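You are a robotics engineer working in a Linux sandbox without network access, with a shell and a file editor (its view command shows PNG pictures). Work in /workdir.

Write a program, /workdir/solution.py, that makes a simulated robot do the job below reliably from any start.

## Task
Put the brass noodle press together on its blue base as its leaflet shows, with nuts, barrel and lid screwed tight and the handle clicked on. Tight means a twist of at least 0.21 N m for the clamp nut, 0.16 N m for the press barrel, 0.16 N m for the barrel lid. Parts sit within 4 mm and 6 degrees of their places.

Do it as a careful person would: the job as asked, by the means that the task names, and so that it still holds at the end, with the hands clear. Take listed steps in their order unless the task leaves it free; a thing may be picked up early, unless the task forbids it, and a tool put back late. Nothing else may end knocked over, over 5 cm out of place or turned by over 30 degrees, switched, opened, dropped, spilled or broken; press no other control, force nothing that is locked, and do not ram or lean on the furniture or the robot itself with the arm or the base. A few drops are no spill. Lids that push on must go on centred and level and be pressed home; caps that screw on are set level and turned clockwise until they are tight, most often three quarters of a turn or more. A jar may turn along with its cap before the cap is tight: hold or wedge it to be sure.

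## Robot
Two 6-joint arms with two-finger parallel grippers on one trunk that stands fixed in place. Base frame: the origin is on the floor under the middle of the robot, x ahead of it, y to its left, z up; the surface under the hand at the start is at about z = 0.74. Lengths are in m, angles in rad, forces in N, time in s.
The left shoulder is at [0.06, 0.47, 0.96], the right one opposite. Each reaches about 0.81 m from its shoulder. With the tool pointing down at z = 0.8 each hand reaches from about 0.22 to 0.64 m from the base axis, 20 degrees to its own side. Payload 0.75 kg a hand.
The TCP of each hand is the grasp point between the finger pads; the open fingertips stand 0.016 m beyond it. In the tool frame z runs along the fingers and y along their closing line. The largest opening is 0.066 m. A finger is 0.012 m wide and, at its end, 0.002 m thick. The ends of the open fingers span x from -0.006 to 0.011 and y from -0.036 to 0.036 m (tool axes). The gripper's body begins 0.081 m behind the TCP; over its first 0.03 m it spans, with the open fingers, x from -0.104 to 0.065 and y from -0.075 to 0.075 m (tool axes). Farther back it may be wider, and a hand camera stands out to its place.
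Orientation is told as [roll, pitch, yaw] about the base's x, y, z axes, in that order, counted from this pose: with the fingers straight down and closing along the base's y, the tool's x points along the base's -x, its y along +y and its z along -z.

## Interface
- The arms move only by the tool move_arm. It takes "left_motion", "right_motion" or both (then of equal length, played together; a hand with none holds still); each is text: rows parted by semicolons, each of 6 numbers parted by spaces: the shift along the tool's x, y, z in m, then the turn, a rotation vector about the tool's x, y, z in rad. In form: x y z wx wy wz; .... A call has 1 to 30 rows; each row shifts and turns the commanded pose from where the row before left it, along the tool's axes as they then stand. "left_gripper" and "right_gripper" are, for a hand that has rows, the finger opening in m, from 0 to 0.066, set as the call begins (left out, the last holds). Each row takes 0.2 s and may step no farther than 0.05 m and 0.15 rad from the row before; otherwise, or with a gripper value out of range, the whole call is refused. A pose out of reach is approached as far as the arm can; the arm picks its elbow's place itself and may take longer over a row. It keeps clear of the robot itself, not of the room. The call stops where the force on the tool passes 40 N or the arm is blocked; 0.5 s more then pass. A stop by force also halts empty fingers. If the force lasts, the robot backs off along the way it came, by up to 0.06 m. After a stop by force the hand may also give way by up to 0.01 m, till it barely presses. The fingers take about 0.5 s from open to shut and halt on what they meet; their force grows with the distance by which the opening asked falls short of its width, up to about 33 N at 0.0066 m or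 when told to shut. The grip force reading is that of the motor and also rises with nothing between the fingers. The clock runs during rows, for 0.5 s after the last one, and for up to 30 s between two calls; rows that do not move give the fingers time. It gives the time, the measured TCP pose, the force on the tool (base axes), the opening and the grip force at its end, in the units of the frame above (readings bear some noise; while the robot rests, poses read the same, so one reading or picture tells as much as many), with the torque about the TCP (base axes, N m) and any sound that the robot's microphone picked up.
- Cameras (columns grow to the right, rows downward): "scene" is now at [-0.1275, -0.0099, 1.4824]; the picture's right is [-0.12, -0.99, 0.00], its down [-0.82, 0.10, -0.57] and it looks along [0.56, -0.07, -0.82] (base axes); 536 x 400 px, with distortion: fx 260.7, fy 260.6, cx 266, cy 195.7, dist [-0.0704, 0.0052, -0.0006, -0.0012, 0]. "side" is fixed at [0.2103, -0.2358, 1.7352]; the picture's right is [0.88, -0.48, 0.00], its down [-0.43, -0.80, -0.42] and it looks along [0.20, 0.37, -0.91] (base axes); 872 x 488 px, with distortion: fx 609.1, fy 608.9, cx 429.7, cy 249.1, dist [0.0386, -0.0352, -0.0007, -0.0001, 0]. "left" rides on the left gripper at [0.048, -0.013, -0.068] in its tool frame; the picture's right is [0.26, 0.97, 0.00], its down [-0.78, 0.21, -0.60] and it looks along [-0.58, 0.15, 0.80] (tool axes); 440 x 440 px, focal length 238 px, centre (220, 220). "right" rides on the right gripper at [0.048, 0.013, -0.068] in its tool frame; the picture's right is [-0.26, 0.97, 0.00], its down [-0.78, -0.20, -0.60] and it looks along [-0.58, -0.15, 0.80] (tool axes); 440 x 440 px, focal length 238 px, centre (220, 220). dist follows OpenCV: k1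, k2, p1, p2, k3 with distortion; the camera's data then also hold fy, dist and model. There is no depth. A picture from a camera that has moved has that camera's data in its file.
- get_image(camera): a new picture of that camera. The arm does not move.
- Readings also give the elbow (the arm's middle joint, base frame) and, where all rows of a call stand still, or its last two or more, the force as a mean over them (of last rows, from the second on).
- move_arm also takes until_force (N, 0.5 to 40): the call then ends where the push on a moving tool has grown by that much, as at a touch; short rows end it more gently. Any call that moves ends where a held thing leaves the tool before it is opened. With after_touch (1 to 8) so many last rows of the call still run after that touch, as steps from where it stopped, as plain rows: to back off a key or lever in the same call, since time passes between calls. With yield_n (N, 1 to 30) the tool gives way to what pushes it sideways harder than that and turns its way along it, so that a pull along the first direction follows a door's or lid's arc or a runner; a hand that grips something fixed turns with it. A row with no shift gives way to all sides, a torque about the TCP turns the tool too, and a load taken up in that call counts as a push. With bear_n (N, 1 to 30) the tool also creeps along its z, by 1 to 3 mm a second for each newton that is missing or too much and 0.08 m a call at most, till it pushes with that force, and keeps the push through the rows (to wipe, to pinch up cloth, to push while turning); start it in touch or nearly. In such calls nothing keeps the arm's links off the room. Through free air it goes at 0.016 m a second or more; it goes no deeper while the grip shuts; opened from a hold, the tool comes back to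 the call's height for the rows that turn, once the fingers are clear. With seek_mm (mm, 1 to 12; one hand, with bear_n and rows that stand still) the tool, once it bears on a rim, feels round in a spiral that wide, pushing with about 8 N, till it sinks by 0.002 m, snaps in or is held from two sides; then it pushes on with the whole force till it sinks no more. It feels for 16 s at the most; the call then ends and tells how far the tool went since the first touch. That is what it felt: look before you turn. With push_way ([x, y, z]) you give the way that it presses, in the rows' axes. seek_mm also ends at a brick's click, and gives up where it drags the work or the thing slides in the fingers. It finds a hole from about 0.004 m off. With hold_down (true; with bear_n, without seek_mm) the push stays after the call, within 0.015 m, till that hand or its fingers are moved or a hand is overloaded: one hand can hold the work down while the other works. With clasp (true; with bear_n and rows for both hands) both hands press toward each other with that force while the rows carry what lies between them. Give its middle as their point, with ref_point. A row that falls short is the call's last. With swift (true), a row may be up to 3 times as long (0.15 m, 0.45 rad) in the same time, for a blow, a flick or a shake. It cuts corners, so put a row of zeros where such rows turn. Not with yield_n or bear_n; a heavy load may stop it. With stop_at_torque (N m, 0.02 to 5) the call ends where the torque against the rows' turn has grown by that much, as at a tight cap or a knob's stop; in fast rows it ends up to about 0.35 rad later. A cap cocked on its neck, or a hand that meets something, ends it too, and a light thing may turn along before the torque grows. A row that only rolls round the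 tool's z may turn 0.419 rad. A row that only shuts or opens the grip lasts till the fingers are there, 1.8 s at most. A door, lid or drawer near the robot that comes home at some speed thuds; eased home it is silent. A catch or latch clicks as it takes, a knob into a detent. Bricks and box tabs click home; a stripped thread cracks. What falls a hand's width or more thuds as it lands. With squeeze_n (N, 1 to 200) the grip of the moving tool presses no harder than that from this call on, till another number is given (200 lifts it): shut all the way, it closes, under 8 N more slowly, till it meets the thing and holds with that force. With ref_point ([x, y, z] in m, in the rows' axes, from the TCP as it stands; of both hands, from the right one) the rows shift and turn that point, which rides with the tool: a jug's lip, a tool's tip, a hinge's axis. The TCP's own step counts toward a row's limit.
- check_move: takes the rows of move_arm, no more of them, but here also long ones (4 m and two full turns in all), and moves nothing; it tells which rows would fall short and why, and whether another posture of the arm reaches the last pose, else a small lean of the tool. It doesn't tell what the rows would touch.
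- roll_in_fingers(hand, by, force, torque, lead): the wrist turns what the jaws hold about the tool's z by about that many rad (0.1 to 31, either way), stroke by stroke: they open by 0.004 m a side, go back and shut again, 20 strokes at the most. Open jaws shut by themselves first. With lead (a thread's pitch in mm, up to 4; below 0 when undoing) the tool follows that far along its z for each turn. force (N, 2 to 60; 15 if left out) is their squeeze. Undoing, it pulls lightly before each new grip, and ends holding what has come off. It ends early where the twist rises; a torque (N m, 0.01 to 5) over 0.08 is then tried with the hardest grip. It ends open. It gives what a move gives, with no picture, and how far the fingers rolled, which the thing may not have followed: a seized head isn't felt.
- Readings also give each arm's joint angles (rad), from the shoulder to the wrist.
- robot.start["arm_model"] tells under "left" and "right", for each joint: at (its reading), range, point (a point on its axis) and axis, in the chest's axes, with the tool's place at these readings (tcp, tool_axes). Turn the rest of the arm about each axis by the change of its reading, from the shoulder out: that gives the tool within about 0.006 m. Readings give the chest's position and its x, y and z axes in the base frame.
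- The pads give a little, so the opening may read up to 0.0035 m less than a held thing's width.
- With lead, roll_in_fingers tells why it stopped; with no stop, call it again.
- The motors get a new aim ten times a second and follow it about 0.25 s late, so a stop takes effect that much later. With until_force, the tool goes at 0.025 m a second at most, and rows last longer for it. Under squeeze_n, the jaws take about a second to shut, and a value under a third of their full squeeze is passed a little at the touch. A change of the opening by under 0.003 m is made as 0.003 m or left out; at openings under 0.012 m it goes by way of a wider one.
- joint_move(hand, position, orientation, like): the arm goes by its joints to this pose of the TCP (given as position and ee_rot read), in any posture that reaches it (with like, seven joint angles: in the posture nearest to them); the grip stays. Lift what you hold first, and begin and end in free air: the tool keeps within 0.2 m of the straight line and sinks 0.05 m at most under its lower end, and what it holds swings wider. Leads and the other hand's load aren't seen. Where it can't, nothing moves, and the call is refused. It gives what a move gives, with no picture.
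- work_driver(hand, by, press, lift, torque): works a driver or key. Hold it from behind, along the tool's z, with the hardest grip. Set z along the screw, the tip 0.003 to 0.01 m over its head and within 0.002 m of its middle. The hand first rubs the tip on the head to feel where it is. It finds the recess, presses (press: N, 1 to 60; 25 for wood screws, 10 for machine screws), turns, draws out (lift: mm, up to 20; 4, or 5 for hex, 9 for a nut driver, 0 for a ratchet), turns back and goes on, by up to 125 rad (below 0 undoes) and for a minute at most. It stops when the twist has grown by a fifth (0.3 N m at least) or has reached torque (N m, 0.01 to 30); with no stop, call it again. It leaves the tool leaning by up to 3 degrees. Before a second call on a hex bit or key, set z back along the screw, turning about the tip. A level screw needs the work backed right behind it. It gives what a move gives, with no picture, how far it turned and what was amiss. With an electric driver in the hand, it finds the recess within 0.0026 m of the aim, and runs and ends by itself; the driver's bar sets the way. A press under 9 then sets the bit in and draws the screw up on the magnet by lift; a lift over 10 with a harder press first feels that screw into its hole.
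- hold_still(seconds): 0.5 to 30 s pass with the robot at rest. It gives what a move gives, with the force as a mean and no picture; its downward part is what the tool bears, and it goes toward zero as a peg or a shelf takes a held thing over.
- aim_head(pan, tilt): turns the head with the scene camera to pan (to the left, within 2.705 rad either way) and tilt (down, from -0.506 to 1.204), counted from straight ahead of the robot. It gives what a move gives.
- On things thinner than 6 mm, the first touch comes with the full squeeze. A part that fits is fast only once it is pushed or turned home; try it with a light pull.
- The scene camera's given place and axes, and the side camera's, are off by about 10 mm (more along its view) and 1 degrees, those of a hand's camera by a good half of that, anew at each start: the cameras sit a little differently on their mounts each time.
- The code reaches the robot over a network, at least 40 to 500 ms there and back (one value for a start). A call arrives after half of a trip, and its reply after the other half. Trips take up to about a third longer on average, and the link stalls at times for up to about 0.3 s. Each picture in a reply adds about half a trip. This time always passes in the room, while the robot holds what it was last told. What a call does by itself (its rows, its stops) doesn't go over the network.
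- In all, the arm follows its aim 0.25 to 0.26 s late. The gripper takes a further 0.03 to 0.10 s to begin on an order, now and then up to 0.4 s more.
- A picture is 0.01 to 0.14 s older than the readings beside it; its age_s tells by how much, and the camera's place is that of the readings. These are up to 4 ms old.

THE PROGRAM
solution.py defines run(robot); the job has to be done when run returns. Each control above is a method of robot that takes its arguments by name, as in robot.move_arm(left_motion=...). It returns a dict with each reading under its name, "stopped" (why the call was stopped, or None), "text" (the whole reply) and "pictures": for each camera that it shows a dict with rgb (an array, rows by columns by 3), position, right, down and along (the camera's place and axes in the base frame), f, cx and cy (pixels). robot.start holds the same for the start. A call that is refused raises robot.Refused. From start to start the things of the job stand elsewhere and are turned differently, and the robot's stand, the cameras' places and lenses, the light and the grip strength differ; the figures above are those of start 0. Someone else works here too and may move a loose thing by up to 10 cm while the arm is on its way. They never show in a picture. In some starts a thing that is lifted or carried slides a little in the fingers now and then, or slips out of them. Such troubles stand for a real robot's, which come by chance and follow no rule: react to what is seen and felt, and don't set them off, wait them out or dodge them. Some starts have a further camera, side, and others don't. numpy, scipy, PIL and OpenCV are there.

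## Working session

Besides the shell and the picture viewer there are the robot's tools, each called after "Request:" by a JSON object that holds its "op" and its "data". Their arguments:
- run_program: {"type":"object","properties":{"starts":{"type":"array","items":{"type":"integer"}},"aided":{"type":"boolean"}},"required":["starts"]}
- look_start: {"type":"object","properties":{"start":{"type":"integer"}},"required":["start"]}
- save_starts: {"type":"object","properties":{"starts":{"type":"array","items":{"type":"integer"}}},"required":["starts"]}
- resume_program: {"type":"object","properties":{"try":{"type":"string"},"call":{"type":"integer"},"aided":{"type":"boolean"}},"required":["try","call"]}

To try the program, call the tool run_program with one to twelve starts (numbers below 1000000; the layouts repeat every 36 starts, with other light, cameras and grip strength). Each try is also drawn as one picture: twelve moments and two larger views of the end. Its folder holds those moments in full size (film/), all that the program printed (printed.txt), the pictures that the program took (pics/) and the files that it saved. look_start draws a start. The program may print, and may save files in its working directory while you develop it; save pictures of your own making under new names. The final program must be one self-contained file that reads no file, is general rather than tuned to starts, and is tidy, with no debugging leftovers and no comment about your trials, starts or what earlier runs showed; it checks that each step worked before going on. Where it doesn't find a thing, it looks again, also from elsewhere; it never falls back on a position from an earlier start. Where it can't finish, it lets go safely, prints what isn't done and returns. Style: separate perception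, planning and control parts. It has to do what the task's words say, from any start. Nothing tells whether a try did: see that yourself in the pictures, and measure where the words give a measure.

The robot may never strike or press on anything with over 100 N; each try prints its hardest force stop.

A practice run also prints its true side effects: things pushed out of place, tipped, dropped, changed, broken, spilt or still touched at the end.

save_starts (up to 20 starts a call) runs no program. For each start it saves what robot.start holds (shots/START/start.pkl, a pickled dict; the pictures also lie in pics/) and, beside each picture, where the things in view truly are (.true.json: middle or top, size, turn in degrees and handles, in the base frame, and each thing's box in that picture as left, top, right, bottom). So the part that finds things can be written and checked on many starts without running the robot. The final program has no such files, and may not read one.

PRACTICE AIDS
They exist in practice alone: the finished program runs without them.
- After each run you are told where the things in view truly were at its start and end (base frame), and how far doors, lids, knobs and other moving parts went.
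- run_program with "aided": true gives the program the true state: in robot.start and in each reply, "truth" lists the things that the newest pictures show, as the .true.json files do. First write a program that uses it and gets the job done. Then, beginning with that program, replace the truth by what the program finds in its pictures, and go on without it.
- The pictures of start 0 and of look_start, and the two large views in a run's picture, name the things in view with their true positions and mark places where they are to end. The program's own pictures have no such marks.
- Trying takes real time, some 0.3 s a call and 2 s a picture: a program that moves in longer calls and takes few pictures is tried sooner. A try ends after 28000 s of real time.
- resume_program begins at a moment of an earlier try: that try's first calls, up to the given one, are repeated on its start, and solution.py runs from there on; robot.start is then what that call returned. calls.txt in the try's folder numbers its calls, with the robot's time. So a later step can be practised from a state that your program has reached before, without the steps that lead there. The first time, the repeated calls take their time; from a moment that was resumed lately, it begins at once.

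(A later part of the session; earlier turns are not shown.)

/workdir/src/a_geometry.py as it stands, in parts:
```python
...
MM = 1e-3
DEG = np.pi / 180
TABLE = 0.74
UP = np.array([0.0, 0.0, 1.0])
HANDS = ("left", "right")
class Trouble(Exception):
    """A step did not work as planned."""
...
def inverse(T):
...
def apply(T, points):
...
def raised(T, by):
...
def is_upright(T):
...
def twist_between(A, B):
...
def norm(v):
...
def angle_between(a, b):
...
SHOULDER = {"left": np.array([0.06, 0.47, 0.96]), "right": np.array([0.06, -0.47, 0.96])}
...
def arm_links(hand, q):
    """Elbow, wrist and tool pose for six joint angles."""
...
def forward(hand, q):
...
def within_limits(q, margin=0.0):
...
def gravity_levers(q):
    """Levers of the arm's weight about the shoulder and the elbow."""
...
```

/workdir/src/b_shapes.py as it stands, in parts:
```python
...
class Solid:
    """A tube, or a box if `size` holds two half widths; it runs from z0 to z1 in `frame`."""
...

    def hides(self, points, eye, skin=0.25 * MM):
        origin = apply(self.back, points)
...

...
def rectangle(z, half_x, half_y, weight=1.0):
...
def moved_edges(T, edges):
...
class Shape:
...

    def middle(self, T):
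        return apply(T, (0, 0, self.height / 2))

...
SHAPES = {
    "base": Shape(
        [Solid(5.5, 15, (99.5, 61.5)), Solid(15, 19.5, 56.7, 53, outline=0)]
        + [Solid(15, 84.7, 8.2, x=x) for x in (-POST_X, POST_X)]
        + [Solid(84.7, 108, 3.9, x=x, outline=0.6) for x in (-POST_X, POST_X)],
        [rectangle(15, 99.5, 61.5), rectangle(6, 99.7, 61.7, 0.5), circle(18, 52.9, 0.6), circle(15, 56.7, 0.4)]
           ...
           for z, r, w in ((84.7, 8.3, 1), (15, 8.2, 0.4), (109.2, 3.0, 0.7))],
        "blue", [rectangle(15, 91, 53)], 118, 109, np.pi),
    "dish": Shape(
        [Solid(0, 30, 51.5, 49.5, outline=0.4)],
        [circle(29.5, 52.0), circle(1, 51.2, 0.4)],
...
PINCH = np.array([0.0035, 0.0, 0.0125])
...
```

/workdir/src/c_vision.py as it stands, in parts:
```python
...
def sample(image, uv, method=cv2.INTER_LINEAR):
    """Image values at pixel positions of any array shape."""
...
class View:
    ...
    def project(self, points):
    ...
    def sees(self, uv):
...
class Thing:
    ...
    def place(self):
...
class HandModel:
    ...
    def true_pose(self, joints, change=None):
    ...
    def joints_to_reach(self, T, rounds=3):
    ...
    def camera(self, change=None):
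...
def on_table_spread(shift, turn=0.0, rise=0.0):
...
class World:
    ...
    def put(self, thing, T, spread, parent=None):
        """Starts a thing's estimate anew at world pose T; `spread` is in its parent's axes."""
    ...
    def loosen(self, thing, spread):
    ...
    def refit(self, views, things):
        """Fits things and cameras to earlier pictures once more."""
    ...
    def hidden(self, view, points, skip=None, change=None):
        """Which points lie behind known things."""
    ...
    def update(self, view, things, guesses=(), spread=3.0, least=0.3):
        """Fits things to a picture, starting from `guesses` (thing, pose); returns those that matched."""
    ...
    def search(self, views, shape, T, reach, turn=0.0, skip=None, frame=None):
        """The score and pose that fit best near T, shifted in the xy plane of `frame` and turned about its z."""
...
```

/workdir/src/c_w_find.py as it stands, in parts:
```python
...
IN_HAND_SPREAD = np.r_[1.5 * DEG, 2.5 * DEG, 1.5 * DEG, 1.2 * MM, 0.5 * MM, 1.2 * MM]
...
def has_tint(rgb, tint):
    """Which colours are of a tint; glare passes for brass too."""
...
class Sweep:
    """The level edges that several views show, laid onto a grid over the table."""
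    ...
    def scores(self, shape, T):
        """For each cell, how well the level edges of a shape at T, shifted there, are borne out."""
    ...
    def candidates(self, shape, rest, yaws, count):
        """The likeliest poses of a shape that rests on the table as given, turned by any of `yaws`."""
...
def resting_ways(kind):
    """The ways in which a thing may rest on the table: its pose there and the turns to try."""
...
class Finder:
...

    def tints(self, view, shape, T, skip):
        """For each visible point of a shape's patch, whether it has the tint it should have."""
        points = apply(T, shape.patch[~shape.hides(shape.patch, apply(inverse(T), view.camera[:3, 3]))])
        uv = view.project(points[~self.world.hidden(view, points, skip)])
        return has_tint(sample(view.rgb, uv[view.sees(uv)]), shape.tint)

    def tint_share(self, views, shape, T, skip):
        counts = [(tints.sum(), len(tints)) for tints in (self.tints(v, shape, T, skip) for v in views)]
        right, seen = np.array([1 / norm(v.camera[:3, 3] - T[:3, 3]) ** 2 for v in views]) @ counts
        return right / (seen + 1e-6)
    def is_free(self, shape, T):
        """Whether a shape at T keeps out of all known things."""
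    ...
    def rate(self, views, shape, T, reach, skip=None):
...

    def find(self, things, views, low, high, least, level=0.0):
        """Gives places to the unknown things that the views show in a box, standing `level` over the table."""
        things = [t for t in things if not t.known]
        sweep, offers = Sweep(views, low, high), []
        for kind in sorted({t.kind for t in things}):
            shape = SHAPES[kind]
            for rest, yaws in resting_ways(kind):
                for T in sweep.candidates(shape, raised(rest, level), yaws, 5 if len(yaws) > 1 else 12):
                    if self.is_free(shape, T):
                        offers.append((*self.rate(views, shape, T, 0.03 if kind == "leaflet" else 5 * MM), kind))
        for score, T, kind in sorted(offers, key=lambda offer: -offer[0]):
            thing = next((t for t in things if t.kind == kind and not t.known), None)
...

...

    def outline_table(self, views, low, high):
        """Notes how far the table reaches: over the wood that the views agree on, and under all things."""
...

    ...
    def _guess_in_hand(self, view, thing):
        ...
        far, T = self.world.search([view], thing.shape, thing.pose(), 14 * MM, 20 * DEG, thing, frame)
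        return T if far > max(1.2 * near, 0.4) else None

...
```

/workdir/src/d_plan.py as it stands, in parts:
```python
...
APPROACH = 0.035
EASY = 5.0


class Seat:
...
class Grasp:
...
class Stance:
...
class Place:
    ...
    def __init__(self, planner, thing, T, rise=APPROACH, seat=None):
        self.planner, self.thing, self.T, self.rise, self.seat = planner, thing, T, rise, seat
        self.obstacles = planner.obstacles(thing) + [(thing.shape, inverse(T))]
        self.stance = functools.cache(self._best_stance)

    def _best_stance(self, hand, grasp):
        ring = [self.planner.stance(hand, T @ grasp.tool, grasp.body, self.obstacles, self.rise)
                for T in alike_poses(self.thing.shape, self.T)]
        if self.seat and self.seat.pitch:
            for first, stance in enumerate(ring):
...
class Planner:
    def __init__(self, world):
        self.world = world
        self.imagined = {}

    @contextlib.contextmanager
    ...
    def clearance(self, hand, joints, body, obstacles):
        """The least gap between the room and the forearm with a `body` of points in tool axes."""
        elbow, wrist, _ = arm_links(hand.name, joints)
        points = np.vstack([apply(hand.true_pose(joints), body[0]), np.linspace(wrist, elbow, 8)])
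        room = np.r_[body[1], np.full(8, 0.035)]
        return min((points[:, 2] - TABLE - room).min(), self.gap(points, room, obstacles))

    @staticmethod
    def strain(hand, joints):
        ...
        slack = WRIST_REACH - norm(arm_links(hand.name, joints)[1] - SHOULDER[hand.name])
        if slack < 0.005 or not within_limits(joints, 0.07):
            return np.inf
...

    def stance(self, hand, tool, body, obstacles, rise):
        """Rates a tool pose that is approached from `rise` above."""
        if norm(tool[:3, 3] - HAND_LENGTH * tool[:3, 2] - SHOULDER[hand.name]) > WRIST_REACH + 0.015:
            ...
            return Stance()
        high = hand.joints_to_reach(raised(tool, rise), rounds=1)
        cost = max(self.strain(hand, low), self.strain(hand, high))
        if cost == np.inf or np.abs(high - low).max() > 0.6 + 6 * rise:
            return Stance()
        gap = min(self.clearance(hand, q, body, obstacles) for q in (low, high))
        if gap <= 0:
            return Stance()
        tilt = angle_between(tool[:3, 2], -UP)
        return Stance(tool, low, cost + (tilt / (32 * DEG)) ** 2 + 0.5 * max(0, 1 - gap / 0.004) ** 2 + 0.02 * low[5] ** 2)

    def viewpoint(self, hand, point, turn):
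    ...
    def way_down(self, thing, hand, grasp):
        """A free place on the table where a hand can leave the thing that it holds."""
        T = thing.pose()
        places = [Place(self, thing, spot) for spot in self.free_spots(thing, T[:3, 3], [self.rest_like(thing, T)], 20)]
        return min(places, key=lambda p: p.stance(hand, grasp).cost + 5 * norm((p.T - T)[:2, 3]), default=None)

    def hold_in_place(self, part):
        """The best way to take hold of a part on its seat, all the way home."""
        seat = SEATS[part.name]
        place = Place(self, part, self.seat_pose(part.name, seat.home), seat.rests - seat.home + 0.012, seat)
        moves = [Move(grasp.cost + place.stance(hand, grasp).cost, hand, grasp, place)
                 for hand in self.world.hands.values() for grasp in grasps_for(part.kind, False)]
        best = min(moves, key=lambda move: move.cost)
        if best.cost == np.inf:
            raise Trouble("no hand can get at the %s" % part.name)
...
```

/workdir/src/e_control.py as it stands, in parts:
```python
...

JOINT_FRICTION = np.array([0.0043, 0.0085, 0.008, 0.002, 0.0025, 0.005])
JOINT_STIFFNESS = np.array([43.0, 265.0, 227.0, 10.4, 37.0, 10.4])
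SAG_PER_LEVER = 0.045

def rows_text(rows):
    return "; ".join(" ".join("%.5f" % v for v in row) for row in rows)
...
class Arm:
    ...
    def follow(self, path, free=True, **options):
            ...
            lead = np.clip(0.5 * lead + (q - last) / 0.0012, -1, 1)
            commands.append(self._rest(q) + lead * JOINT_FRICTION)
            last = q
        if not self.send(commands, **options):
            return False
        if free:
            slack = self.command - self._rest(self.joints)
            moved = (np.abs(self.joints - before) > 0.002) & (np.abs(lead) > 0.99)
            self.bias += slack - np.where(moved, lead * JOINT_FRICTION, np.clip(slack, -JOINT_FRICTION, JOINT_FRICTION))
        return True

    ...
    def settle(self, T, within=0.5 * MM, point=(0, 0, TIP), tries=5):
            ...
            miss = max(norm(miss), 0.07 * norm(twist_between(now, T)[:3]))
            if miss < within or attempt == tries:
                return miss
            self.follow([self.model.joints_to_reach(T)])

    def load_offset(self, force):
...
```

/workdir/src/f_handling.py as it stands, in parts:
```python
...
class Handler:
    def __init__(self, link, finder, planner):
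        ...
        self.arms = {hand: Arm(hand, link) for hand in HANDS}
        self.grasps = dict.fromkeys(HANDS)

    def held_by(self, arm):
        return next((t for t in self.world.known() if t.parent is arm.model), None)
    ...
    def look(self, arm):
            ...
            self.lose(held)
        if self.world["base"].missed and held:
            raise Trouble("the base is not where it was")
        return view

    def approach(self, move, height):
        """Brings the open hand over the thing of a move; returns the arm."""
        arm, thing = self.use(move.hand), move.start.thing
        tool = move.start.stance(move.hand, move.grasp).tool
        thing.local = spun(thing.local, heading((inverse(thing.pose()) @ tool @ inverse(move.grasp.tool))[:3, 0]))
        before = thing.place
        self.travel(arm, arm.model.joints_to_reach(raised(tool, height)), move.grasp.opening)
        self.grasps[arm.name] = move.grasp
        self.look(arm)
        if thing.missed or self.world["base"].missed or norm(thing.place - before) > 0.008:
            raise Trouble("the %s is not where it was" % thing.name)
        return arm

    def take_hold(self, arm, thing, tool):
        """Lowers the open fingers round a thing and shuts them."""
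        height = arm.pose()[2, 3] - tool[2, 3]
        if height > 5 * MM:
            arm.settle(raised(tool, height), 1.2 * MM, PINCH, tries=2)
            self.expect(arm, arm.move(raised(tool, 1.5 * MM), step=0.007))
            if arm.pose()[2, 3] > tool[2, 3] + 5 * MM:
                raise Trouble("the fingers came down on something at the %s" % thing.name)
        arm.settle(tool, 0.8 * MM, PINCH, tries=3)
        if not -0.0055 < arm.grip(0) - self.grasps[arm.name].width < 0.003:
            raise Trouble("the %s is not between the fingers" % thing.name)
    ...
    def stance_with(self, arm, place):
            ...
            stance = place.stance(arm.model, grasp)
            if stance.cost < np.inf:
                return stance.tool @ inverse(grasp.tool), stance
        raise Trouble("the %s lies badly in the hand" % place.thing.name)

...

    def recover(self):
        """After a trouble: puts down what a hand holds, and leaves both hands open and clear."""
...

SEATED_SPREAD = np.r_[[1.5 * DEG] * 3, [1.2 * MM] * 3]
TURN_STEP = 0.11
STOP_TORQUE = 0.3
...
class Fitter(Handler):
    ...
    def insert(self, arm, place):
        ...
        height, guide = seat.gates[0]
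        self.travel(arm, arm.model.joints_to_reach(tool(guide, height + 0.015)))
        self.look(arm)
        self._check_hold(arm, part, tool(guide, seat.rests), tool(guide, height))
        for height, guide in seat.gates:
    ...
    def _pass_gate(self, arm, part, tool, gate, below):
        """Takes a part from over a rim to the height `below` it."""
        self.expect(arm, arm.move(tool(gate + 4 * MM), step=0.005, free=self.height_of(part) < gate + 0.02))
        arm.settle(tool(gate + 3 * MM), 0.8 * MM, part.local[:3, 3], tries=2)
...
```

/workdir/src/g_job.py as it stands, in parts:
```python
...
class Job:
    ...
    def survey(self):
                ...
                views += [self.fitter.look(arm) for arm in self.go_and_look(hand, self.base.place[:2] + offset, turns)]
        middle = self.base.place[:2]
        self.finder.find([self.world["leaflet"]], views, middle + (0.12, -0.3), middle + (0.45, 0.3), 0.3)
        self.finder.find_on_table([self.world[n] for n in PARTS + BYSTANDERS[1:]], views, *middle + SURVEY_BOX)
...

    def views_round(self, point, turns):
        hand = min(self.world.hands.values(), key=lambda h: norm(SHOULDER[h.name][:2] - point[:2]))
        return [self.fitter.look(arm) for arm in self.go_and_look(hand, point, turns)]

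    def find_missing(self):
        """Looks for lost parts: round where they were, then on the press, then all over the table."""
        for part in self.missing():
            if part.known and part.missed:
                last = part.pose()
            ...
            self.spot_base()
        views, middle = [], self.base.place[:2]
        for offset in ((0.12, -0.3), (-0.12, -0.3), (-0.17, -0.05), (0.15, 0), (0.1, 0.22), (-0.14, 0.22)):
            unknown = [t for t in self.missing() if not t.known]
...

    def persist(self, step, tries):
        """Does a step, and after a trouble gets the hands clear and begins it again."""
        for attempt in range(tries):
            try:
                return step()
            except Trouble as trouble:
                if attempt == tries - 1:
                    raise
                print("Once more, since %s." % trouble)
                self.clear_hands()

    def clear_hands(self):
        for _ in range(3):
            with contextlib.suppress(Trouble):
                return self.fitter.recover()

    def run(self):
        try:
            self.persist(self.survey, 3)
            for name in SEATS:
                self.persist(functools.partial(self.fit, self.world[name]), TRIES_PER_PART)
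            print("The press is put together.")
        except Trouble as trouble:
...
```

```bash
cd /workdir && rm -rf src_old2 && cp -r src src_old2 && python3 - <<'EOF'
import re
def sub(f,a,b,n=1):
    s=open('src/'+f).read(); assert s.count(a)>=1,(f,a); assert n!=1 or s.count(a)==1,(f,a,s.count(a)); open('src/'+f,'w').write(s.replace(a,b))
# shapes
sub('b_shapes.py','[Solid(0, 30, 51.5, 49.5, outline=0.4)],','[Solid(0, 30, 51.5, 49.5, outline=0.4), Solid(0, 2.5, 51.5, outline=0)],')
sub('b_shapes.py','"blue", [rectangle(15, 91, 53)]','"cool", [rectangle(15, 91, 53)]')
sub('b_shapes.py','''    def hides(self, points, eye, skin=0.25 * MM):''','''    def moved(self, T):
        moved = copy.copy(self)
        moved.frame, moved.back = T @ self.frame, inverse(T @ self.frame)
        return moved

    def hides(self, points, eye, skin=0.25 * MM):''')
sub('b_shapes.py','''    def middle(self, T):''','''    def joined(self, others):
        """This shape with others on it, each given with its pose."""
        whole = copy.copy(self)
        whole.solids = self.solids + [s.moved(T) for shape, T in others for s in shape.solids]
        whole.fixed_edges = np.vstack([self.fixed_edges] + [moved_edges(T, shape.fixed_edges) for shape, T in others])
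        return whole

    def middle(self, T):''')
# finder
sub('c_w_find.py','''            "red":''','''            "cool": (warm < 0.05) & (yellow < 0.03),
            "red":''')
sub('c_w_find.py','''    def tints(self, view, shape, T, skip):
        """For each visible point of a shape's patch, whether it has the tint it should have."""
        points = apply(T, shape.patch[~shape.hides(shape.patch, apply(inverse(T), view.camera[:3, 3]))])
        uv = view.project(points[~self.world.hidden(view, points, skip)])
        return has_tint(sample(view.rgb, uv[view.sees(uv)]), shape.tint)

    def tint_share(self, views, shape, T, skip):
        counts = [(tints.sum(), len(tints)) for tints in (self.tints(v, shape, T, skip) for v in views)]
''','''    def colours(self, view, shape, T, skip):
        """The colours at the visible points of a shape's patch."""
        points = apply(T, shape.patch[~shape.hides(shape.patch, apply(inverse(T), view.camera[:3, 3]))])
        uv = view.project(points[~self.world.hidden(view, points, skip)])
        return sample(view.rgb, uv[view.sees(uv)])

    def tint_share(self, views, shape, T, skip):
        counts = [(has_tint(c, shape.tint).sum(), len(c)) for c in (self.colours(v, shape, T, skip) for v in views)]
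''')
sub('c_w_find.py','''    def find(self, things, views, low, high, least, level=0.0):''','''    def offers(self, sweep, kind, shape, level=0.0):
        """Likely poses of a thing that stands `level` over the table, with their scores."""
        for rest, yaws in resting_ways(kind):
            for T in sweep.candidates(shape, raised(rest, level), yaws, 5 if len(yaws) > 1 else 12):
                if self.is_free(shape, T):
                    yield self.rate(sweep.views, shape, T, 0.03 if kind == "leaflet" else 5 * MM)

    def find(self, things, views, low, high, least, level=0.0):''')
sub('c_w_find.py','''        sweep, offers = Sweep(views, low, high), []
        for kind in sorted({t.kind for t in things}):
            shape = SHAPES[kind]
            for rest, yaws in resting_ways(kind):
                for T in sweep.candidates(shape, raised(rest, level), yaws, 5 if len(yaws) > 1 else 12):
                    if self.is_free(shape, T):
                        offers.append((*self.rate(views, shape, T, 0.03 if kind == "leaflet" else 5 * MM), kind))
''','''        sweep = Sweep(views, low, high)
        offers = [(score, T, kind) for kind in sorted({t.kind for t in things})
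                  for score, T in self.offers(sweep, kind, SHAPES[kind], level)]
''')
sub('c_w_find.py','''    def outline_table(self''','''    def find_press(self, views):
        """Finds the base anew, with what is built on it, near where it was."""
        base = self.world["base"]
        last, on_it = base.pose(), [t for t in self.parts() if t.parent is base]
        base.local = None
        sweep = Sweep(views, last[:2, 3] - 0.24, last[:2, 3] + 0.24)
        offers = self.offers(sweep, "base", base.shape.joined([(t.shape, t.local) for t in on_it]))
        score, T = max(offers, key=lambda offer: offer[0], default=(0.0, None))
        base.local = last
        if score > 0.4:
            self.world.put(base, spun(T, np.pi * (T[:3, 0] @ last[:3, 0] < 0)), on_table_spread(2.5 * MM, 2 * DEG))
            self.world.refit(views, [t for t in self.parts() if not t.missed])

    def outline_table(self''')
s=open('src/c_w_find.py').read()
s=s[:s.index('        return T if far > max(1.2')]+'''        return T if far > max(1.35 * near, 0.4) else None

    def follow(self, view):
        """Updates the parts from a picture, and marks those that aren't where they were."""
        world, parts, base = self.world, self.parts(), self.world["base"]
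        world.loosen(base, on_table_spread(0.15 * MM, 0.05 * DEG))
        for thing in parts:
            if thing.parent is view.hand:
                world.loosen(thing, IN_HAND_SPREAD / 2)
                T = self._guess_in_hand(view, thing)
                if T is not None:
                    world.put(thing, T, IN_HAND_SPREAD * 1.5, view.hand)
        gone = [t for t in parts if t.missed or self.is_absent(view, t)]
        for spread in (3.0, 6.0):
            matched = world.update(view, [t for t in parts if t not in gone], spread=spread)
            if any(not t.held for t in matched):
                break

        def unseen(things, length):
            near = [t for t in things if norm(t.place - view.camera[:3, 3]) < 0.3]
            return sum(t.seen for t in near) > length and not any(t in matched for t in things)

        base.missed |= base in gone or unseen([base] + [t for t in parts if t.parent is base], 500)
        for thing in parts:
            if thing.parent is None and thing is not base and (thing in gone or unseen([thing], 150)):
                thing.missed = not self.confirm(view, thing, thing.pose(), on_table_spread(2 * MM, 2 * DEG))

    def is_absent(self, view, thing):
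        """Whether the bare table shows where a thing is thought to be."""
        colours = self.colours(view, thing.shape, thing.pose(), thing)
        return (len(colours) > 12 and norm(thing.place - view.camera[:3, 3]) < 0.35
                and has_tint(colours, thing.shape.tint).mean() < 0.15 and has_tint(colours, "wood").mean() > 0.5)

    def confirm(self, view, thing, T, spread, parent=None, reach=0.012):
        """Looks for a thing close to T; if it is there, its estimate starts anew from the picture."""
        turn = reach / max(thing.shape.radius, thing.shape.height) if thing.shape.period or not is_upright(T) else 0.0
        score, T = self.world.search([view], thing.shape, T, reach, turn, thing)
        tints = has_tint(self.colours(view, thing.shape, T, thing), thing.shape.tint)
        if score < 0.4 or len(tints) > 8 and tints.mean() < 0.4:
            return False
        self.world.put(thing, T, spread, parent)
        self.world.update(view, [t for t in self.parts() if not t.missed], spread=2.0)
        return thing.match > 0.3
'''
open('src/c_w_find.py','w').write(s)
# planner
sub('d_plan.py','''EASY = 5.0
''','''EASY = 5.0
BEAM_CORNER, BEAM_ROOM = np.array([0.159, 0.825]), 0.029
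''')
sub('d_plan.py','''        self.obstacles = planner.obstacles(thing) + [(thing.shape, inverse(T))]
''','''        self.obstacles, self.itself = planner.obstacles(thing), [(thing.shape, inverse(T))]
''')
sub('d_plan.py','''        ring = [self.planner.stance(hand, T @ grasp.tool, grasp.body, self.obstacles, self.rise)
                for T in alike_poses(self.thing.shape, self.T)]
''','''        ring = [self.planner.stance(hand, T @ grasp.tool, grasp.body, self) for T in alike_poses(self.thing.shape, self.T)]
''')
sub('d_plan.py','''        self.imagined = {}
''','''        self.imagined, self.failed = {}, []
''')
sub('d_plan.py','''        """The least gap between the room and the forearm with a `body` of points in tool axes."""
        elbow, wrist, _ = arm_links(hand.name, joints)
        points = np.vstack([apply(hand.true_pose(joints), body[0]), np.linspace(wrist, elbow, 8)])
        room = np.r_[body[1], np.full(8, 0.035)]
        return min((points[:, 2] - TABLE - room).min(), self.gap(points, room, obstacles))
''','''        """The least gap from the forearm and a `body` of points in tool axes to things, the table and the robot's beam."""
        elbow, wrist, tool = arm_links(hand.name, joints)
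        beam = np.linalg.norm(np.maximum(apply(tool, body[0])[:, ::2] - BEAM_CORNER, 0), axis=1).min() - BEAM_ROOM
        points = np.vstack([apply(hand.true_pose(joints), body[0]), np.linspace(wrist, elbow, 8)])
        room = np.r_[body[1], np.full(8, 0.035)]
        return min(beam, (points[:, 2] - TABLE - room).min(), self.gap(points, room, obstacles))
''')
sub('d_plan.py','''        if slack < 0.005 or not within_limits(joints, 0.07):''','''        if slack < 0.005 or joints[2] > 2.55 or not within_limits(joints, 0.07):''')
sub('d_plan.py','''    def stance(self, hand, tool, body, obstacles, rise):
        """Rates a tool pose that is approached from `rise` above."""''','''    def stance(self, hand, tool, body, place):
        """Rates a tool pose at a place."""''')
sub('d_plan.py','''raised(tool, rise), rounds=1)''','''raised(tool, place.rise), rounds=1)''')
sub('d_plan.py','''> 0.6 + 6 * rise:''','''> 0.6 + 6 * place.rise:''')
sub('d_plan.py','''        gap = min(self.clearance(hand, q, body, obstacles) for q in (low, high))
        if gap <= 0:
            return Stance()
        tilt = angle_between(tool[:3, 2], -UP)
        return Stance(tool, low, cost + (tilt / (32 * DEG)) ** 2 + 0.5 * max(0, 1 - gap / 0.004) ** 2 + 0.02 * low[5] ** 2)
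''','''        if min(self.clearance(hand, q, body, place.obstacles + place.itself) for q in (low, high)) <= 0:
            return Stance()
        gap = min(self.gap(apply(T, body[0]), body[1], place.obstacles) for T in (tool, raised(tool, place.rise / 2)))
        cost += (angle_between(tool[:3, 2], -UP) / (32 * DEG)) ** 2 + max(0, 1 - gap / 0.006) ** 2 + 0.02 * low[5] ** 2
        for other, T in self.failed:
            off = twist_between(T, tool)
            cost += 1.5 * (other is hand) * max(0, 1 - norm(off[:3]) / (40 * DEG) - norm(off[3:]) / 0.08)
        return Stance(tool, low, cost)
''')
sub('d_plan.py','''        T = thing.pose()
        places = [Place(self, thing, spot) for spot in self.free_spots(thing, T[:3, 3], [self.rest_like(thing, T)], 20)]
        return min(places, key=lambda p: p.stance(hand, grasp).cost + 5 * norm((p.T - T)[:2, 3]), default=None)
''','''        T = thing.pose()

        def cost(place):
            return (place.stance(hand, grasp).cost + 4 * norm((place.T - T)[:2, 3])
                    - 30 * self.room_at(thing, place.T, place.obstacles))

        spots = self.free_spots(thing, T[:3, 3], [self.rest_like(thing, T)], 60)
        best = min((Place(self, thing, spot) for spot in spots), key=cost, default=None)
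        if best is None or cost(best) == np.inf:
            raise Trouble("there is no room to put down the %s" % thing.name)
        return best
''')
# control
sub('e_control.py','''JOINT_FRICTION = np.array([0.0043, 0.0085, 0.008, 0.002, 0.0025, 0.005])
''','')
sub('e_control.py','''def rows_text(rows):''','''def friction(q):
    """How far each joint's command must lead it before it moves."""
    shoulder, elbow = np.abs(gravity_levers(q))
    return np.array([0.0045, 0.002 + 0.024 * shoulder, 0.003 + 0.018 * elbow, 0.002, 0.002, 0.006])


def rows_text(rows):''')
sub('e_control.py','''lead * JOINT_FRICTION)
            last = q''','''lead * friction(q))
            last = q''')
sub('e_control.py','''        if free:
            slack = self.command - self._rest(self.joints)
            moved = (np.abs(self.joints - before) > 0.002) & (np.abs(lead) > 0.99)
            self.bias += slack - np.where(moved, lead * JOINT_FRICTION, np.clip(slack, -JOINT_FRICTION, JOINT_FRICTION))
''','''        if free and not self.bears():
            slack, band = self.command - self._rest(self.joints), friction(last)
            moved = (np.abs(self.joints - before) > 0.002) & (np.abs(lead) > 0.99)
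            self.bias += np.where(moved, 0.65 * (slack - lead * band), slack - np.clip(slack, -band, band))
''')
sub('e_control.py','''            if miss < within or attempt == tries:
                return miss
            self.follow([self.model.joints_to_reach(T)])
''','''            if miss < within or attempt == tries or self.bears():
                return miss
            self.follow([self.model.joints_to_reach(T)])

    def bears(self):
        """Whether the tool presses down harder than friction can account for."""
        return self.link.reply[self.name + "_contact_force"][2] > 9
''')
EOF
grep -n "Fz\|contact_force" -r exp tools | head -3; python3 - <<'EOF'
import sys; sys.path.insert(0,'/workdir/v'); import os; os.chdir('/workdir')
from t4 import *
import glob
F=[]
for folder in sorted(glob.glob('runs/01[5-6]_*')):
    o=series(folder)
    for h in HANDS:
        F+=[(d['F'][2],forward(h,d['q'])[2,3],d['w'],*d['q']) for d in o[h] if forward(h,d['q'])[2,3]>0.79 and d['w']>0.0435]
F=np.array(F); print(len(F),np.percentile(F[:,0],[0,1,10,50,90,99,100])); print(F[np.argsort(-F[:,0])[:12]].round(3))
EOF
```

```text
exp/common.py:27:        print('  st', len(s.r.calls), tag, 't', r['time_s'], (T[:3, 3] / MM).round(1), 'lean', (T[:2, 2] / DEG).round(1), 'w', a.opening, 'F', r[h + '_contact_force'], 'M', r[h + '_torque'], 'lag', ((a.command - a._rest(a.joints)) * 1e3).round(0))
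exp/full.py:10:        h = arm.name; t = job.fitter.held_by(arm) or part; s = 'w%.1f F%s M%.2f' % (arm.opening / MM, np.round(r.last[h + '_contact_force']).astype(int), r.last[h + '_torque'][2])
tools/base.py:29:        print(tag,h,'t',o['time_s'],'cmd',p,'err',q-p,'rerr',np.degrees(Rot.from_matrix(Q@R.T).as_rotvec()).round(2),'F',o[h+'_contact_force'],'w',o[h+'_width'],o['stopped'],list(o.get('pictures',{})))
577 [-14.4    -8.344  -4.1    -0.9     4.3     7.096  13.8  ]
[[13.8    0.866  0.058  0.817  0.679  1.201 -0.073  1.377 -0.718]
 [12.4    0.866  0.058  0.782  0.593  1.35   0.016  1.206 -0.771]
 [ 7.9    0.866  0.058  0.817  0.681  1.196 -0.071  1.378 -0.716]
 [ 7.7    0.867  0.058  0.816  0.68   1.199 -0.069  1.373 -0.718]
 [ 7.5    0.866  0.058  0.817  0.669  1.217 -0.07   1.355 -0.718]
 [ 7.4    0.814  0.044  1.425  1.013  1.132 -0.884  1.706  2.356]
 [ 7.     0.844  0.058  0.812  0.876  0.96   0.361  1.066  2.297]
 [ 6.9    0.866  0.058  0.817  0.682  1.197 -0.069  1.37  -0.721]
 [ 6.3    0.867  0.058  0.782  0.595  1.345  0.018  1.208 -0.773]
 [ 6.3    0.866  0.058  0.816  0.682  1.195 -0.07   1.376 -0.718]
 [ 6.2    0.867  0.058  0.816  0.672  1.212 -0.068  1.36  -0.718]
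 [ 6.2    0.816  0.044  1.426  1.02   1.116 -0.894  1.713  2.355]]
```

```bash
cd /workdir && cat > tools/ed.py <<'EOF'
def sub(f,a,b,n=1):
    f=f if '/' in f else 'src/'+f
    s=open(f).read(); assert s.count(a)>=1,(f,a); assert n!=1 or s.count(a)==1,(f,a,s.count(a)); open(f,'w').write(s.replace(a,b))
def between(f,a,b,new):
    """replaces from the start of a up to the start of b"""
    f=f if '/' in f else 'src/'+f
    s=open(f).read(); assert s.count(a)==1,(f,a,s.count(a)); i=s.index(a); j=len(s) if b is None else s.index(b,i+1); open(f,'w').write(s[:i]+new+s[j:])
EOF
python3 - <<'EOF'
import sys; sys.path.insert(0,'tools'); from ed import *
f='f_handling.py'
sub(f,'''        self.grasps = dict.fromkeys(HANDS)
''','''        self.grasps = dict.fromkeys(HANDS)
        self.attempt = None
''')
sub(f,'''        before = thing.place
''','''        before, self.attempt = thing.place, (move.hand, tool)
''')
between(f,'''        height = arm.pose()[2, 3] - tool[2, 3]
''','''        if not -0.0055 <''','''        height = arm.pose()[2, 3] - tool[2, 3]
        if height > 5 * MM:
            arm.settle(raised(tool, height), 1.5 * MM, PINCH, tries=2)
            self.expect(arm, arm.move(raised(tool, 1.5 * MM), step=0.007))
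        arm.settle(tool, 0.8 * MM, PINCH, tries=3)
        if arm.pose()[2, 3] > tool[2, 3] + 4 * MM:
            raise Trouble("the fingers came down on something at the %s" % thing.name)
''')
sub(f,'''            if stance.cost < np.inf:
                return''','''            if stance.cost < np.inf:
                self.attempt = (arm.model, stance.tool)
                return''')
between(f,'''    def recover(self):''','''

# =====''','''    def set_down_here(self, arm, thing):
        """Lowers a held thing until it meets something, and leaves it there."""
        for _ in range(12):
            if not arm.move(raised(arm.pose(), -0.025), step=0.005, free=False, until_force=12) or arm.bears():
                break
        self.world.put(thing, thing.pose(), SEATED_SPREAD)
        thing.missed = True

    def recover(self, last_resort=False):
        """After a trouble: puts down what a hand holds, and leaves both hands open and clear."""
        self.planner.failed += [self.attempt] if self.attempt else []
        self.attempt = None
        for arm in self.arms.values():
            held, grasp = self.held_by(arm), self.grasps[arm.name]
            if held and not last_resort:
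                over_seat = self.planner.seat_place(held)
                near = norm((held.place - over_seat.T[:3, 3])[:2]) < 0.03
                self.rise(arm, max(0.01, near * (over_seat.T[2, 3] + over_seat.rise - held.place[2])))
                self.put_down(arm, self.planner.way_down(held, arm.model, grasp.as_held(held)))
            elif grasp:
                if held:
                    self.set_down_here(arm, held)
                if arm.opening < grasp.opening - 3 * MM or arm.bears():
                    self.let_go(arm)
                if arm.pose()[2, 3] < TABLE + 0.3:
                    self.rise(arm, APPROACH)
''')
sub(f,'''        if self.world["base"].missed and held:
            raise Trouble("the base is not where it was")
        return view
''','''        return view

    def look_at_press(self, arm):
        self.look(arm)
        if self.world["base"].missed:
            raise Trouble("the base is not where it was")
''')
sub(f,'''        self.travel(arm, arm.model.joints_to_reach(tool(guide, height + 0.015)))
        self.look(arm)
''','''        self.travel(arm, arm.model.joints_to_reach(tool(guide, height + 0.015)))
        self.look_at_press(arm)
''')
sub(f,''', step=0.005, free=self.height_of(part) < gate + 0.02))''',''', step=0.005))''')
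sub(f,'''tries=2)
        self.look(arm)
        arm.settle(tool(gate''','''tries=2)
        self.look_at_press(arm)
        arm.settle(tool(gate''')
sub(f,'''            self.look(arm)
            if self.world["base"].missed:
                raise Trouble("the base is not where it was")
            if stops''','''            self.look_at_press(arm)
            if stops''')
sub(f,'''SEATED_SPREAD = np.r_[[1.5 * DEG] * 3, [1.2 * MM] * 3]
''','')
sub('c_w_find.py','''LYING =''','''SEATED_SPREAD = np.r_[[1.5 * DEG] * 3, [1.2 * MM] * 3]
LYING =''')
f='g_job.py'
between(f,'''        for part in self.missing():
            if part.known and part.missed:''','''        views, middle = [], self.base.place[:2]''','''        for shift in (0, -0.08):
            if self.base.missed:
                self.finder.find_press(self.views_round(self.base.place + (shift, 0, 0), (0, 1.1, -1.1)))
        if self.base.missed:
            raise Trouble("the base is not to be found")
        for part in self.missing():
            if part.known and part.missed:
                last, part.local = part.place, None
                views, box = self.views_round(last, (0, 1.1, -1.1)), last[:2] + [[-0.17], [0.17]]
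                self.finder.find_on_table([part], views, *box)
                if not part.known and norm((last - self.base.place)[:2]) < 0.2:
                    self.find_on_press(part, views, box)
''')
sub(f,'''        views, middle = [], self.base.place[:2]
''','''        middle = self.base.place[:2]
''')
sub(f,'''    def views_round(self, point, turns):
        hand = min(self.world.hands.values(), key=lambda h: norm(SHOULDER[h.name][:2] - point[:2]))
        return [self.fitter.look(arm) for arm in self.go_and_look(hand, point, turns)]
''','''    def nearer_hand(self, point):
        return min(self.world.hands.values(), key=lambda h: norm(SHOULDER[h.name][:2] - point[:2]))

    def views_round(self, point, turns):
        return [self.fitter.look(arm) for arm in self.go_and_look(self.nearer_hand(point), point, turns)]

    def review_press(self):
        """Takes fresh looks at the press, which a hand may have pushed."""
        self.world.loosen(self.base, on_table_spread(3 * MM, 2 * DEG))
        for arm in self.go_and_look(self.nearer_hand(self.base.place), self.base.place, (-0.7, 0.7)):
            view = arm.look()
            self.finder.align(view, self.base, 8 * MM, 3 * DEG)
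            self.finder.follow(view)
''')
between(f,'''    def persist(self''','''    def run(self):''','''    def persist(self, step, tries):
        """Does a step, and after a trouble gets the hands clear and begins it again."""
        at_press = False
        for attempt in range(tries):
            try:
                if at_press:
                    self.review_press()
                return step()
            except Trouble as trouble:
                if attempt == tries - 1:
                    raise
                print("Once more, since %s." % trouble)
                at_press = self.base.known and any(
                    norm((arm.pose()[:3, 3] - self.base.place)[:2]) < 0.1 for arm in self.fitter.arms.values())
                self.clear_hands()

    def clear_hands(self):
        for attempt in range(6):
            with contextlib.suppress(Trouble):
                return self.fitter.recover(last_resort=attempt > 3)

''')
EOF
grep -n "self.attempt\|def way_down" src/*.py | head -20; cat tools/p2.py
```

```text
src/d_plan.py:314:    def way_down(self, thing, hand, grasp):
src/f_handling.py:15:        self.attempt = None
src/f_handling.py:78:        before, self.attempt = thing.place, (move.hand, tool)
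src/f_handling.py:114:                self.attempt = (arm.model, stance.tool)
src/f_handling.py:150:        self.planner.failed += [self.attempt] if self.attempt else []
src/f_handling.py:151:        self.attempt = None
import glob,sys,time
exec(''.join(open(f).read() for f in sorted(glob.glob('/workdir/src/[a-d]*.py')))+open('/workdir/tools/dev.py').read())
for n in map(int,sys.argv[1:]):
    start,P=shot(n); t0=time.time()
    P={**_pickle.load(open('/workdir/v/leaf.pkl','rb')).get(n,{}),**P}
    if 'leaflet' not in P: P['leaflet']=pose(rot_z(-np.pi/2),(max([P['base'][0,3]+.2]+[P[k][0,3]+.15 for k in PARTS if abs(P[k][1,3]-P['base'][1,3]-.04)<.23]),P['base'][1,3]+.04,TABLE))
    W=World(start,list(P)); pl=Planner(W); out=[]
    for k,T in P.items(): W.put(W[k],T,on_table_spread(.001))
    ex=P['stand'][0,3]-.245 if 'stand' in P else min(P[k][0,3] for k in PARTS if k in P)-.05; ly=max(P[k][1,3] for k in PARTS if k in P)+.07
    W.table=cv2.convexHull(np.float32([(ex,ly),(ex,-.6),(.9,-.6),(.9,ly)]))
    for name,seat in SEATS.items():
        if name not in P: out.append(name+' ?'); continue
        t=W[name]; s=name[:3]+' '
        try:
            for k in range(7):
                m=pl.next_move(t,2.5+2*k); st=m.start.stance(m.hand,m.grasp); g=m.goal.stance(m.hand,m.grasp)
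                s+='%s%.0f'%(m.hand.name[0],m.cost)+('' if is_upright(m.goal.T) else 'L')
                W.put(m.goal.thing,m.goal.T,on_table_spread(.001))
                if m.goal.thing is not t: s+='(%s)'%m.goal.thing.name
                if m.goal.T[2,3]>TABLE+.01 and is_upright(m.goal.T): break
                s+='>'
            s+=' t%.0f'%(angle_between(g.tool[:3,2],-UP)/DEG)
            if seat.pitch: h=pl.hold_in_place(t); s+=' s%.0f/%.0f'%(g.stroke/DEG,h.start.stance(h.hand,h.grasp).stroke/DEG)
        except Trouble as e:
            s+='FAIL'; here=Place(pl,t,t.pose()); se=pl.seat_place(t)
            f=lambda p,ly:[(h.name[0],round(angle_between(p.stance(h,g).tool[:3,2],-UP)/DEG),round(p.stance(h,g).cost,1)) for h in W.hands.values() for g in grasps_for(t.kind,ly) if p.stance(h,g).cost<np.inf]
            print('   ',n,name,'at',t.place,'axis',t.pose()[:3,2],'leaf',P['leaflet'][:2,3],'here',f(here,not is_upright(here.T))[:8],'seat',f(se,False)[:8],'spots',len(pl.free_spots(t,t.place,[np.eye(4)])))
        W.put(t,pl.seat_pose(name,seat.home),on_table_spread(.001)); out.append(s)
    print(n,'%.0fs'%(time.time()-t0),' | '.join(out),flush=True)
```

```bash
cd /workdir && export OPENBLAS_NUM_THREADS=1 && (timeout 560 python3 tools/p2.py $(seq 0 2 35) > v/o1.txt 2>&1 & timeout 560 python3 tools/p2.py $(seq 1 2 35) > v/o2.txt 2>&1; wait); cat v/o1.txt v/o2.txt | sort -n | cut -c1-330
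```

```text
0 28s dis l0 t0 | bri l1 t15 | nut l0 t0 s330/330 | nut l4 t30 s80/100 | die r5 t38 | bar r1L>r5>l2 t23 s110/130 | plu l2 t30 | lid r0>l3 t30 s110/120 | han r6 t45
1 34s dis l1(lid)>l0 t0 | bri l0 t0 | nut r0>l0 t0 s320/320 | nut l2 t23 s110/130 | die l2 t30 | bar r0L>r6>l2 t23 s160/330 | plu r4 t45 | lid l3 t38 s150/150 | han l1 t15
2 22s dis l0 t0 | bri l0 t8 | nut l0 t0 s320/320 | nut l3 t30 s100/100 | die r0>l2 t30 | bar r6>l3 t38 s140/130 | plu r0>l2 t30 | lid l2 t23 s100/140 | han r0>l2 t23
3 25s dis r1(die)>l2 t30 | bri l4 t38 | nut r2 t15 s110/130 | nut r0 t0 s330/330 | die r3 t23 | bar r5>r0 t0 s320/320 | plu r1 t15 | lid r1 t15 s140/320 | han r1 t8
4 19s dis l0 t0 | bri l0 t8 | nut l1 t23 s260/330 | nut r0 t0 s320/320 | die r1 t8 | bar r6>r2 t23 s120/130 | plu r2 t23 | lid r3 t30 s100/130 | han r2 t23
5 24s dis l0 t15 | bri l3 t23 | nut l2 t23 s120/120 | nut r4 t38 s80/80 | die r6 t45 | bar r5>l4 t38 s90/90 | plu r1>l3 t38 | lid r0>l5 t38 s70/90 | han r0>l5 t38
6 21s dis l0 t0 | bri l0 t8 | nut l0 t0 s320/320 | nut r2 t23 s110/120 | die r3 t30 | bar r6>l3 t38 s160/150 | plu r4 t45 | lid r6 t45 s60/130 | han l1 t15
7 37s dis l0>r1 t23 | bri l0>r4 t30 | nut r3 t30 s100/100 | nut r1>l5 t38 s70/90 | die r2 t30 | bar r5 t45 s80/80 | plu r4 t45 | lid r6 t45 s60/80 | han r5 t45
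8 80s dis l2 t30 | bri l3 t38 | nut r4 t30 s80/120 | nut r0 t8 s260/320 | die r1 t15 | bar l4L>l5>r2 t23 s100/120 | plu r2 t30 | lid r3 t30 s100/120 | han r3 t30
9 18s dis l0 t0 | bri l1 t15 | nut l0 t0 s320/320 | nut r0>l3 t30 s100/100 | die r2 t30 | bar l10>l2 t23 s120/120 | plu l2 t30 | lid r6 t45 s70/130 | han r4 t38
10 39s dis l2 t30 | bri l4 t45 | nut r2 t23 s100/120 | nut l3 t23 s90/110 | die r2 t23 | bar r0L>r5>r5 t38 s80/90 | plu r4 t38 | lid r5 t45 s80/90 | han r5 t45
11 36s dis l0 t0 | bri l0 t8 | nut l0 t0 s320/320 | nut r2 t23 s110/330 | die r3 t30 | bar r0L>r6>l0 t0 s320/320 | plu l3 t38 | lid r0>l3 t30 s190/320 | han l0 t0
12 36s dis l3 t38 | bri r1 t23 | nut r2 t23 s120/120 | nut r0 t0 s330/330 | die r1 t8 | bar r0L>r6>r0 t0 s320/320 | plu r0 t15 | lid r1 t0 s320/320 | han r0 t8
13 40s dis l0 t0 | bri l1 t8 | nut l0 t0 s330/330 | nut l0 t0 s320/320 | die l0 t0 | bar r0L>r6>l0 t0 s320/320 | plu l1 t23 | lid r0>l1 t15 s220/320 | han l3 t38
14 33s dis l0 t0 | bri l0 t8 | nut r0>l0 t0 s320/320 | nut l3 t30 s90/110 | die l0 t8 | bar r8>l2 t15 s110/130 | plu l1 t23 | lid r0>l2 t30 s120/130 | han l3 t38
15 21s dis l0 t0 | bri l1 t15 | nut l4 t30 s80/120 | nut l0 t0 s320/320 | die l1 t8 | bar r6>l3 t38 s140/120 | plu l2 t23 | lid r7 t45 s60/110 | han r5 t45
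16 30s dis l0 t0 | bri l2 t15 | nut l0 t0 s320/320 | nut r1 t8 s320/330 | die r1 t8 | bar r6>r1 t15 s130/140 | plu r1 t23 | lid r2 t23 s110/140 | han r1 t23
17 28s dis l0 t0 | bri l0 t0 | nut l0 t8 s320/330 | nut r1 t15 s130/320 | die r0 t0 | bar r6>r0 t0 s320/320 | plu l1 t23 | lid r1 t0 s320/320 | han r0 t8
18 68s dis r0(nut 2)>l3>r1 t23 | bri l0>r4 t45 | nut r5 t38 s70/140 | nut r9 t45 s40/40 | die r2 t23 | bar r7>r4 t38 s90/90 | plu r3 t38 | lid r5 t45 s80/90 | han r3 t38
19 31s dis l1 t23 | bri l3 t30 | nut l2 t23 s120/120 | nut r1 t15 s140/140 | die r2 t23 | bar r0L>r6>r3 t30 s90/100 | plu r3 t38 | lid r4 t38 s90/100 | han r3 t30
20 17s dis l0 t0 | bri l0 t8 | nut l2 t23 s110/330 | nut l0 t0 s320/320 | die r1 t15 | bar r3 t30 s90/150 | plu r2 t30 | lid r4 t38 s90/130 | han r2 t30
21 25s dis l0 t0 | bri l0 t8 | nut l0 t0 s320/320 | nut r2 t23 s100/320 | die l2 t30 | bar r5>l1 t15 s330/330 | plu l1 t15 | lid r7 t45 s50/330 | han l0 t0
22 30s dis l0 t0 | bri l1 t15 | nut l0 t8 s330/330 | nut r3 t30 s90/100 | die l1 t15 | bar r6>l2 t23 s110/130 | plu r0>l2 t30 | lid r0>l3 t30 s110/120 | han r6 t45
23 29s dis l0 t0 | bri l0 t0 | nut r3 t30 s100/320 | nut l2 t15 s120/330 | die l0 t8 | bar r0L>r6>l1 t15 s240/330 | plu r1 t23 | lid r2 t23 s110/330 | han r1 t15
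24 34s dis l1>r3 t38 | bri r1 t23 | nut r4 t30 s80/100 | nut l0>r0 t8 s240/320 | die r1 t15 | bar r0L>r5>r2 t23 s100/120 | plu r2 t30 | lid r3 t30 s90/110 | han r2 t23
25 26s dis l0 t0 | bri l2 t8 | nut l0 t0 s330/330 | nut r2 t15 s120/320 | die l0 t0 | bar r8>l2 t38 s240/330 | plu l0 t0 | lid l1 t15 s290/330 | han l2 t23
26 22s dis l0 t0 | bri l1 t23 | nut l1 t0 s320/320 | nut r4 t30 s80/90 | die r5 t45 | bar r6>l3 t30 s100/120 | plu l2 t30 | lid r1>l3 t30 s80/120 | han l2 t30
27 25s dis l0 t0 | bri l0 t8 | nut r2 t30 s170/330 | nut l5 t38 s80/320 | die r0 t0 | bar r5>r1 t23 s230/330 | plu r0 t8 | lid r0 t0 s330/330 | han r1 t8
28 28s dis l0 t0 | bri l0 t8 | nut l0 t0 s320/320 | nut r0 t0 s330/330 | die r1 t15 | bar r8>l1 t8 s330/330 | plu l0 t8 | lid r3 t30 s100/330 | han r1 t23
29 25s dis l0 t0 | bri l0 t0 | nut l0 t0 s320/320 | nut l1 t23 s180/320 | die l1 t23 | bar r5>l2 t30 s230/330 | plu l1 t15 | lid l2 t30 s200/330 | han l0 t15
30 37s dis l0 t0 | bri l2 t15 | nut l0 t0 s330/330 | nut r0 t0 s320/320 | die r1 t15 | bar r0L>r6>l0 t0 s320/320 | plu r2 t30 | lid r3 t30 s90/320 | han r2 t30
31 25s dis l0 t0 | bri l0 t0 | nut l0 t0 s330/330 | nut l2 t15 s110/320 | die l0 t0 | bar r5>r2 t23 s120/320 | plu r2 t23 | lid r3 t23 s90/320 | han r1 t23
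33 28s dis l0 t8 | bri r1 t15 | nut l1 t8 s160/330 | nut r0 t0 s320/320 | die r1 t8 | bar r6>r2 t23 s110/120 | plu r2 t30 | lid r3 t30 s110/120 | han r2 t23
35 57s dis l2 t30 | bri l5 t30 | nut r1>l3 t23 s90/110 | nut l0>r5 t38 s70/80 | die r5 t45 | bar r6>l5 t45 s80/80 | plu l5 t45 | lid r0>l7 t45 s60/70 | han r0>l5 t45
```

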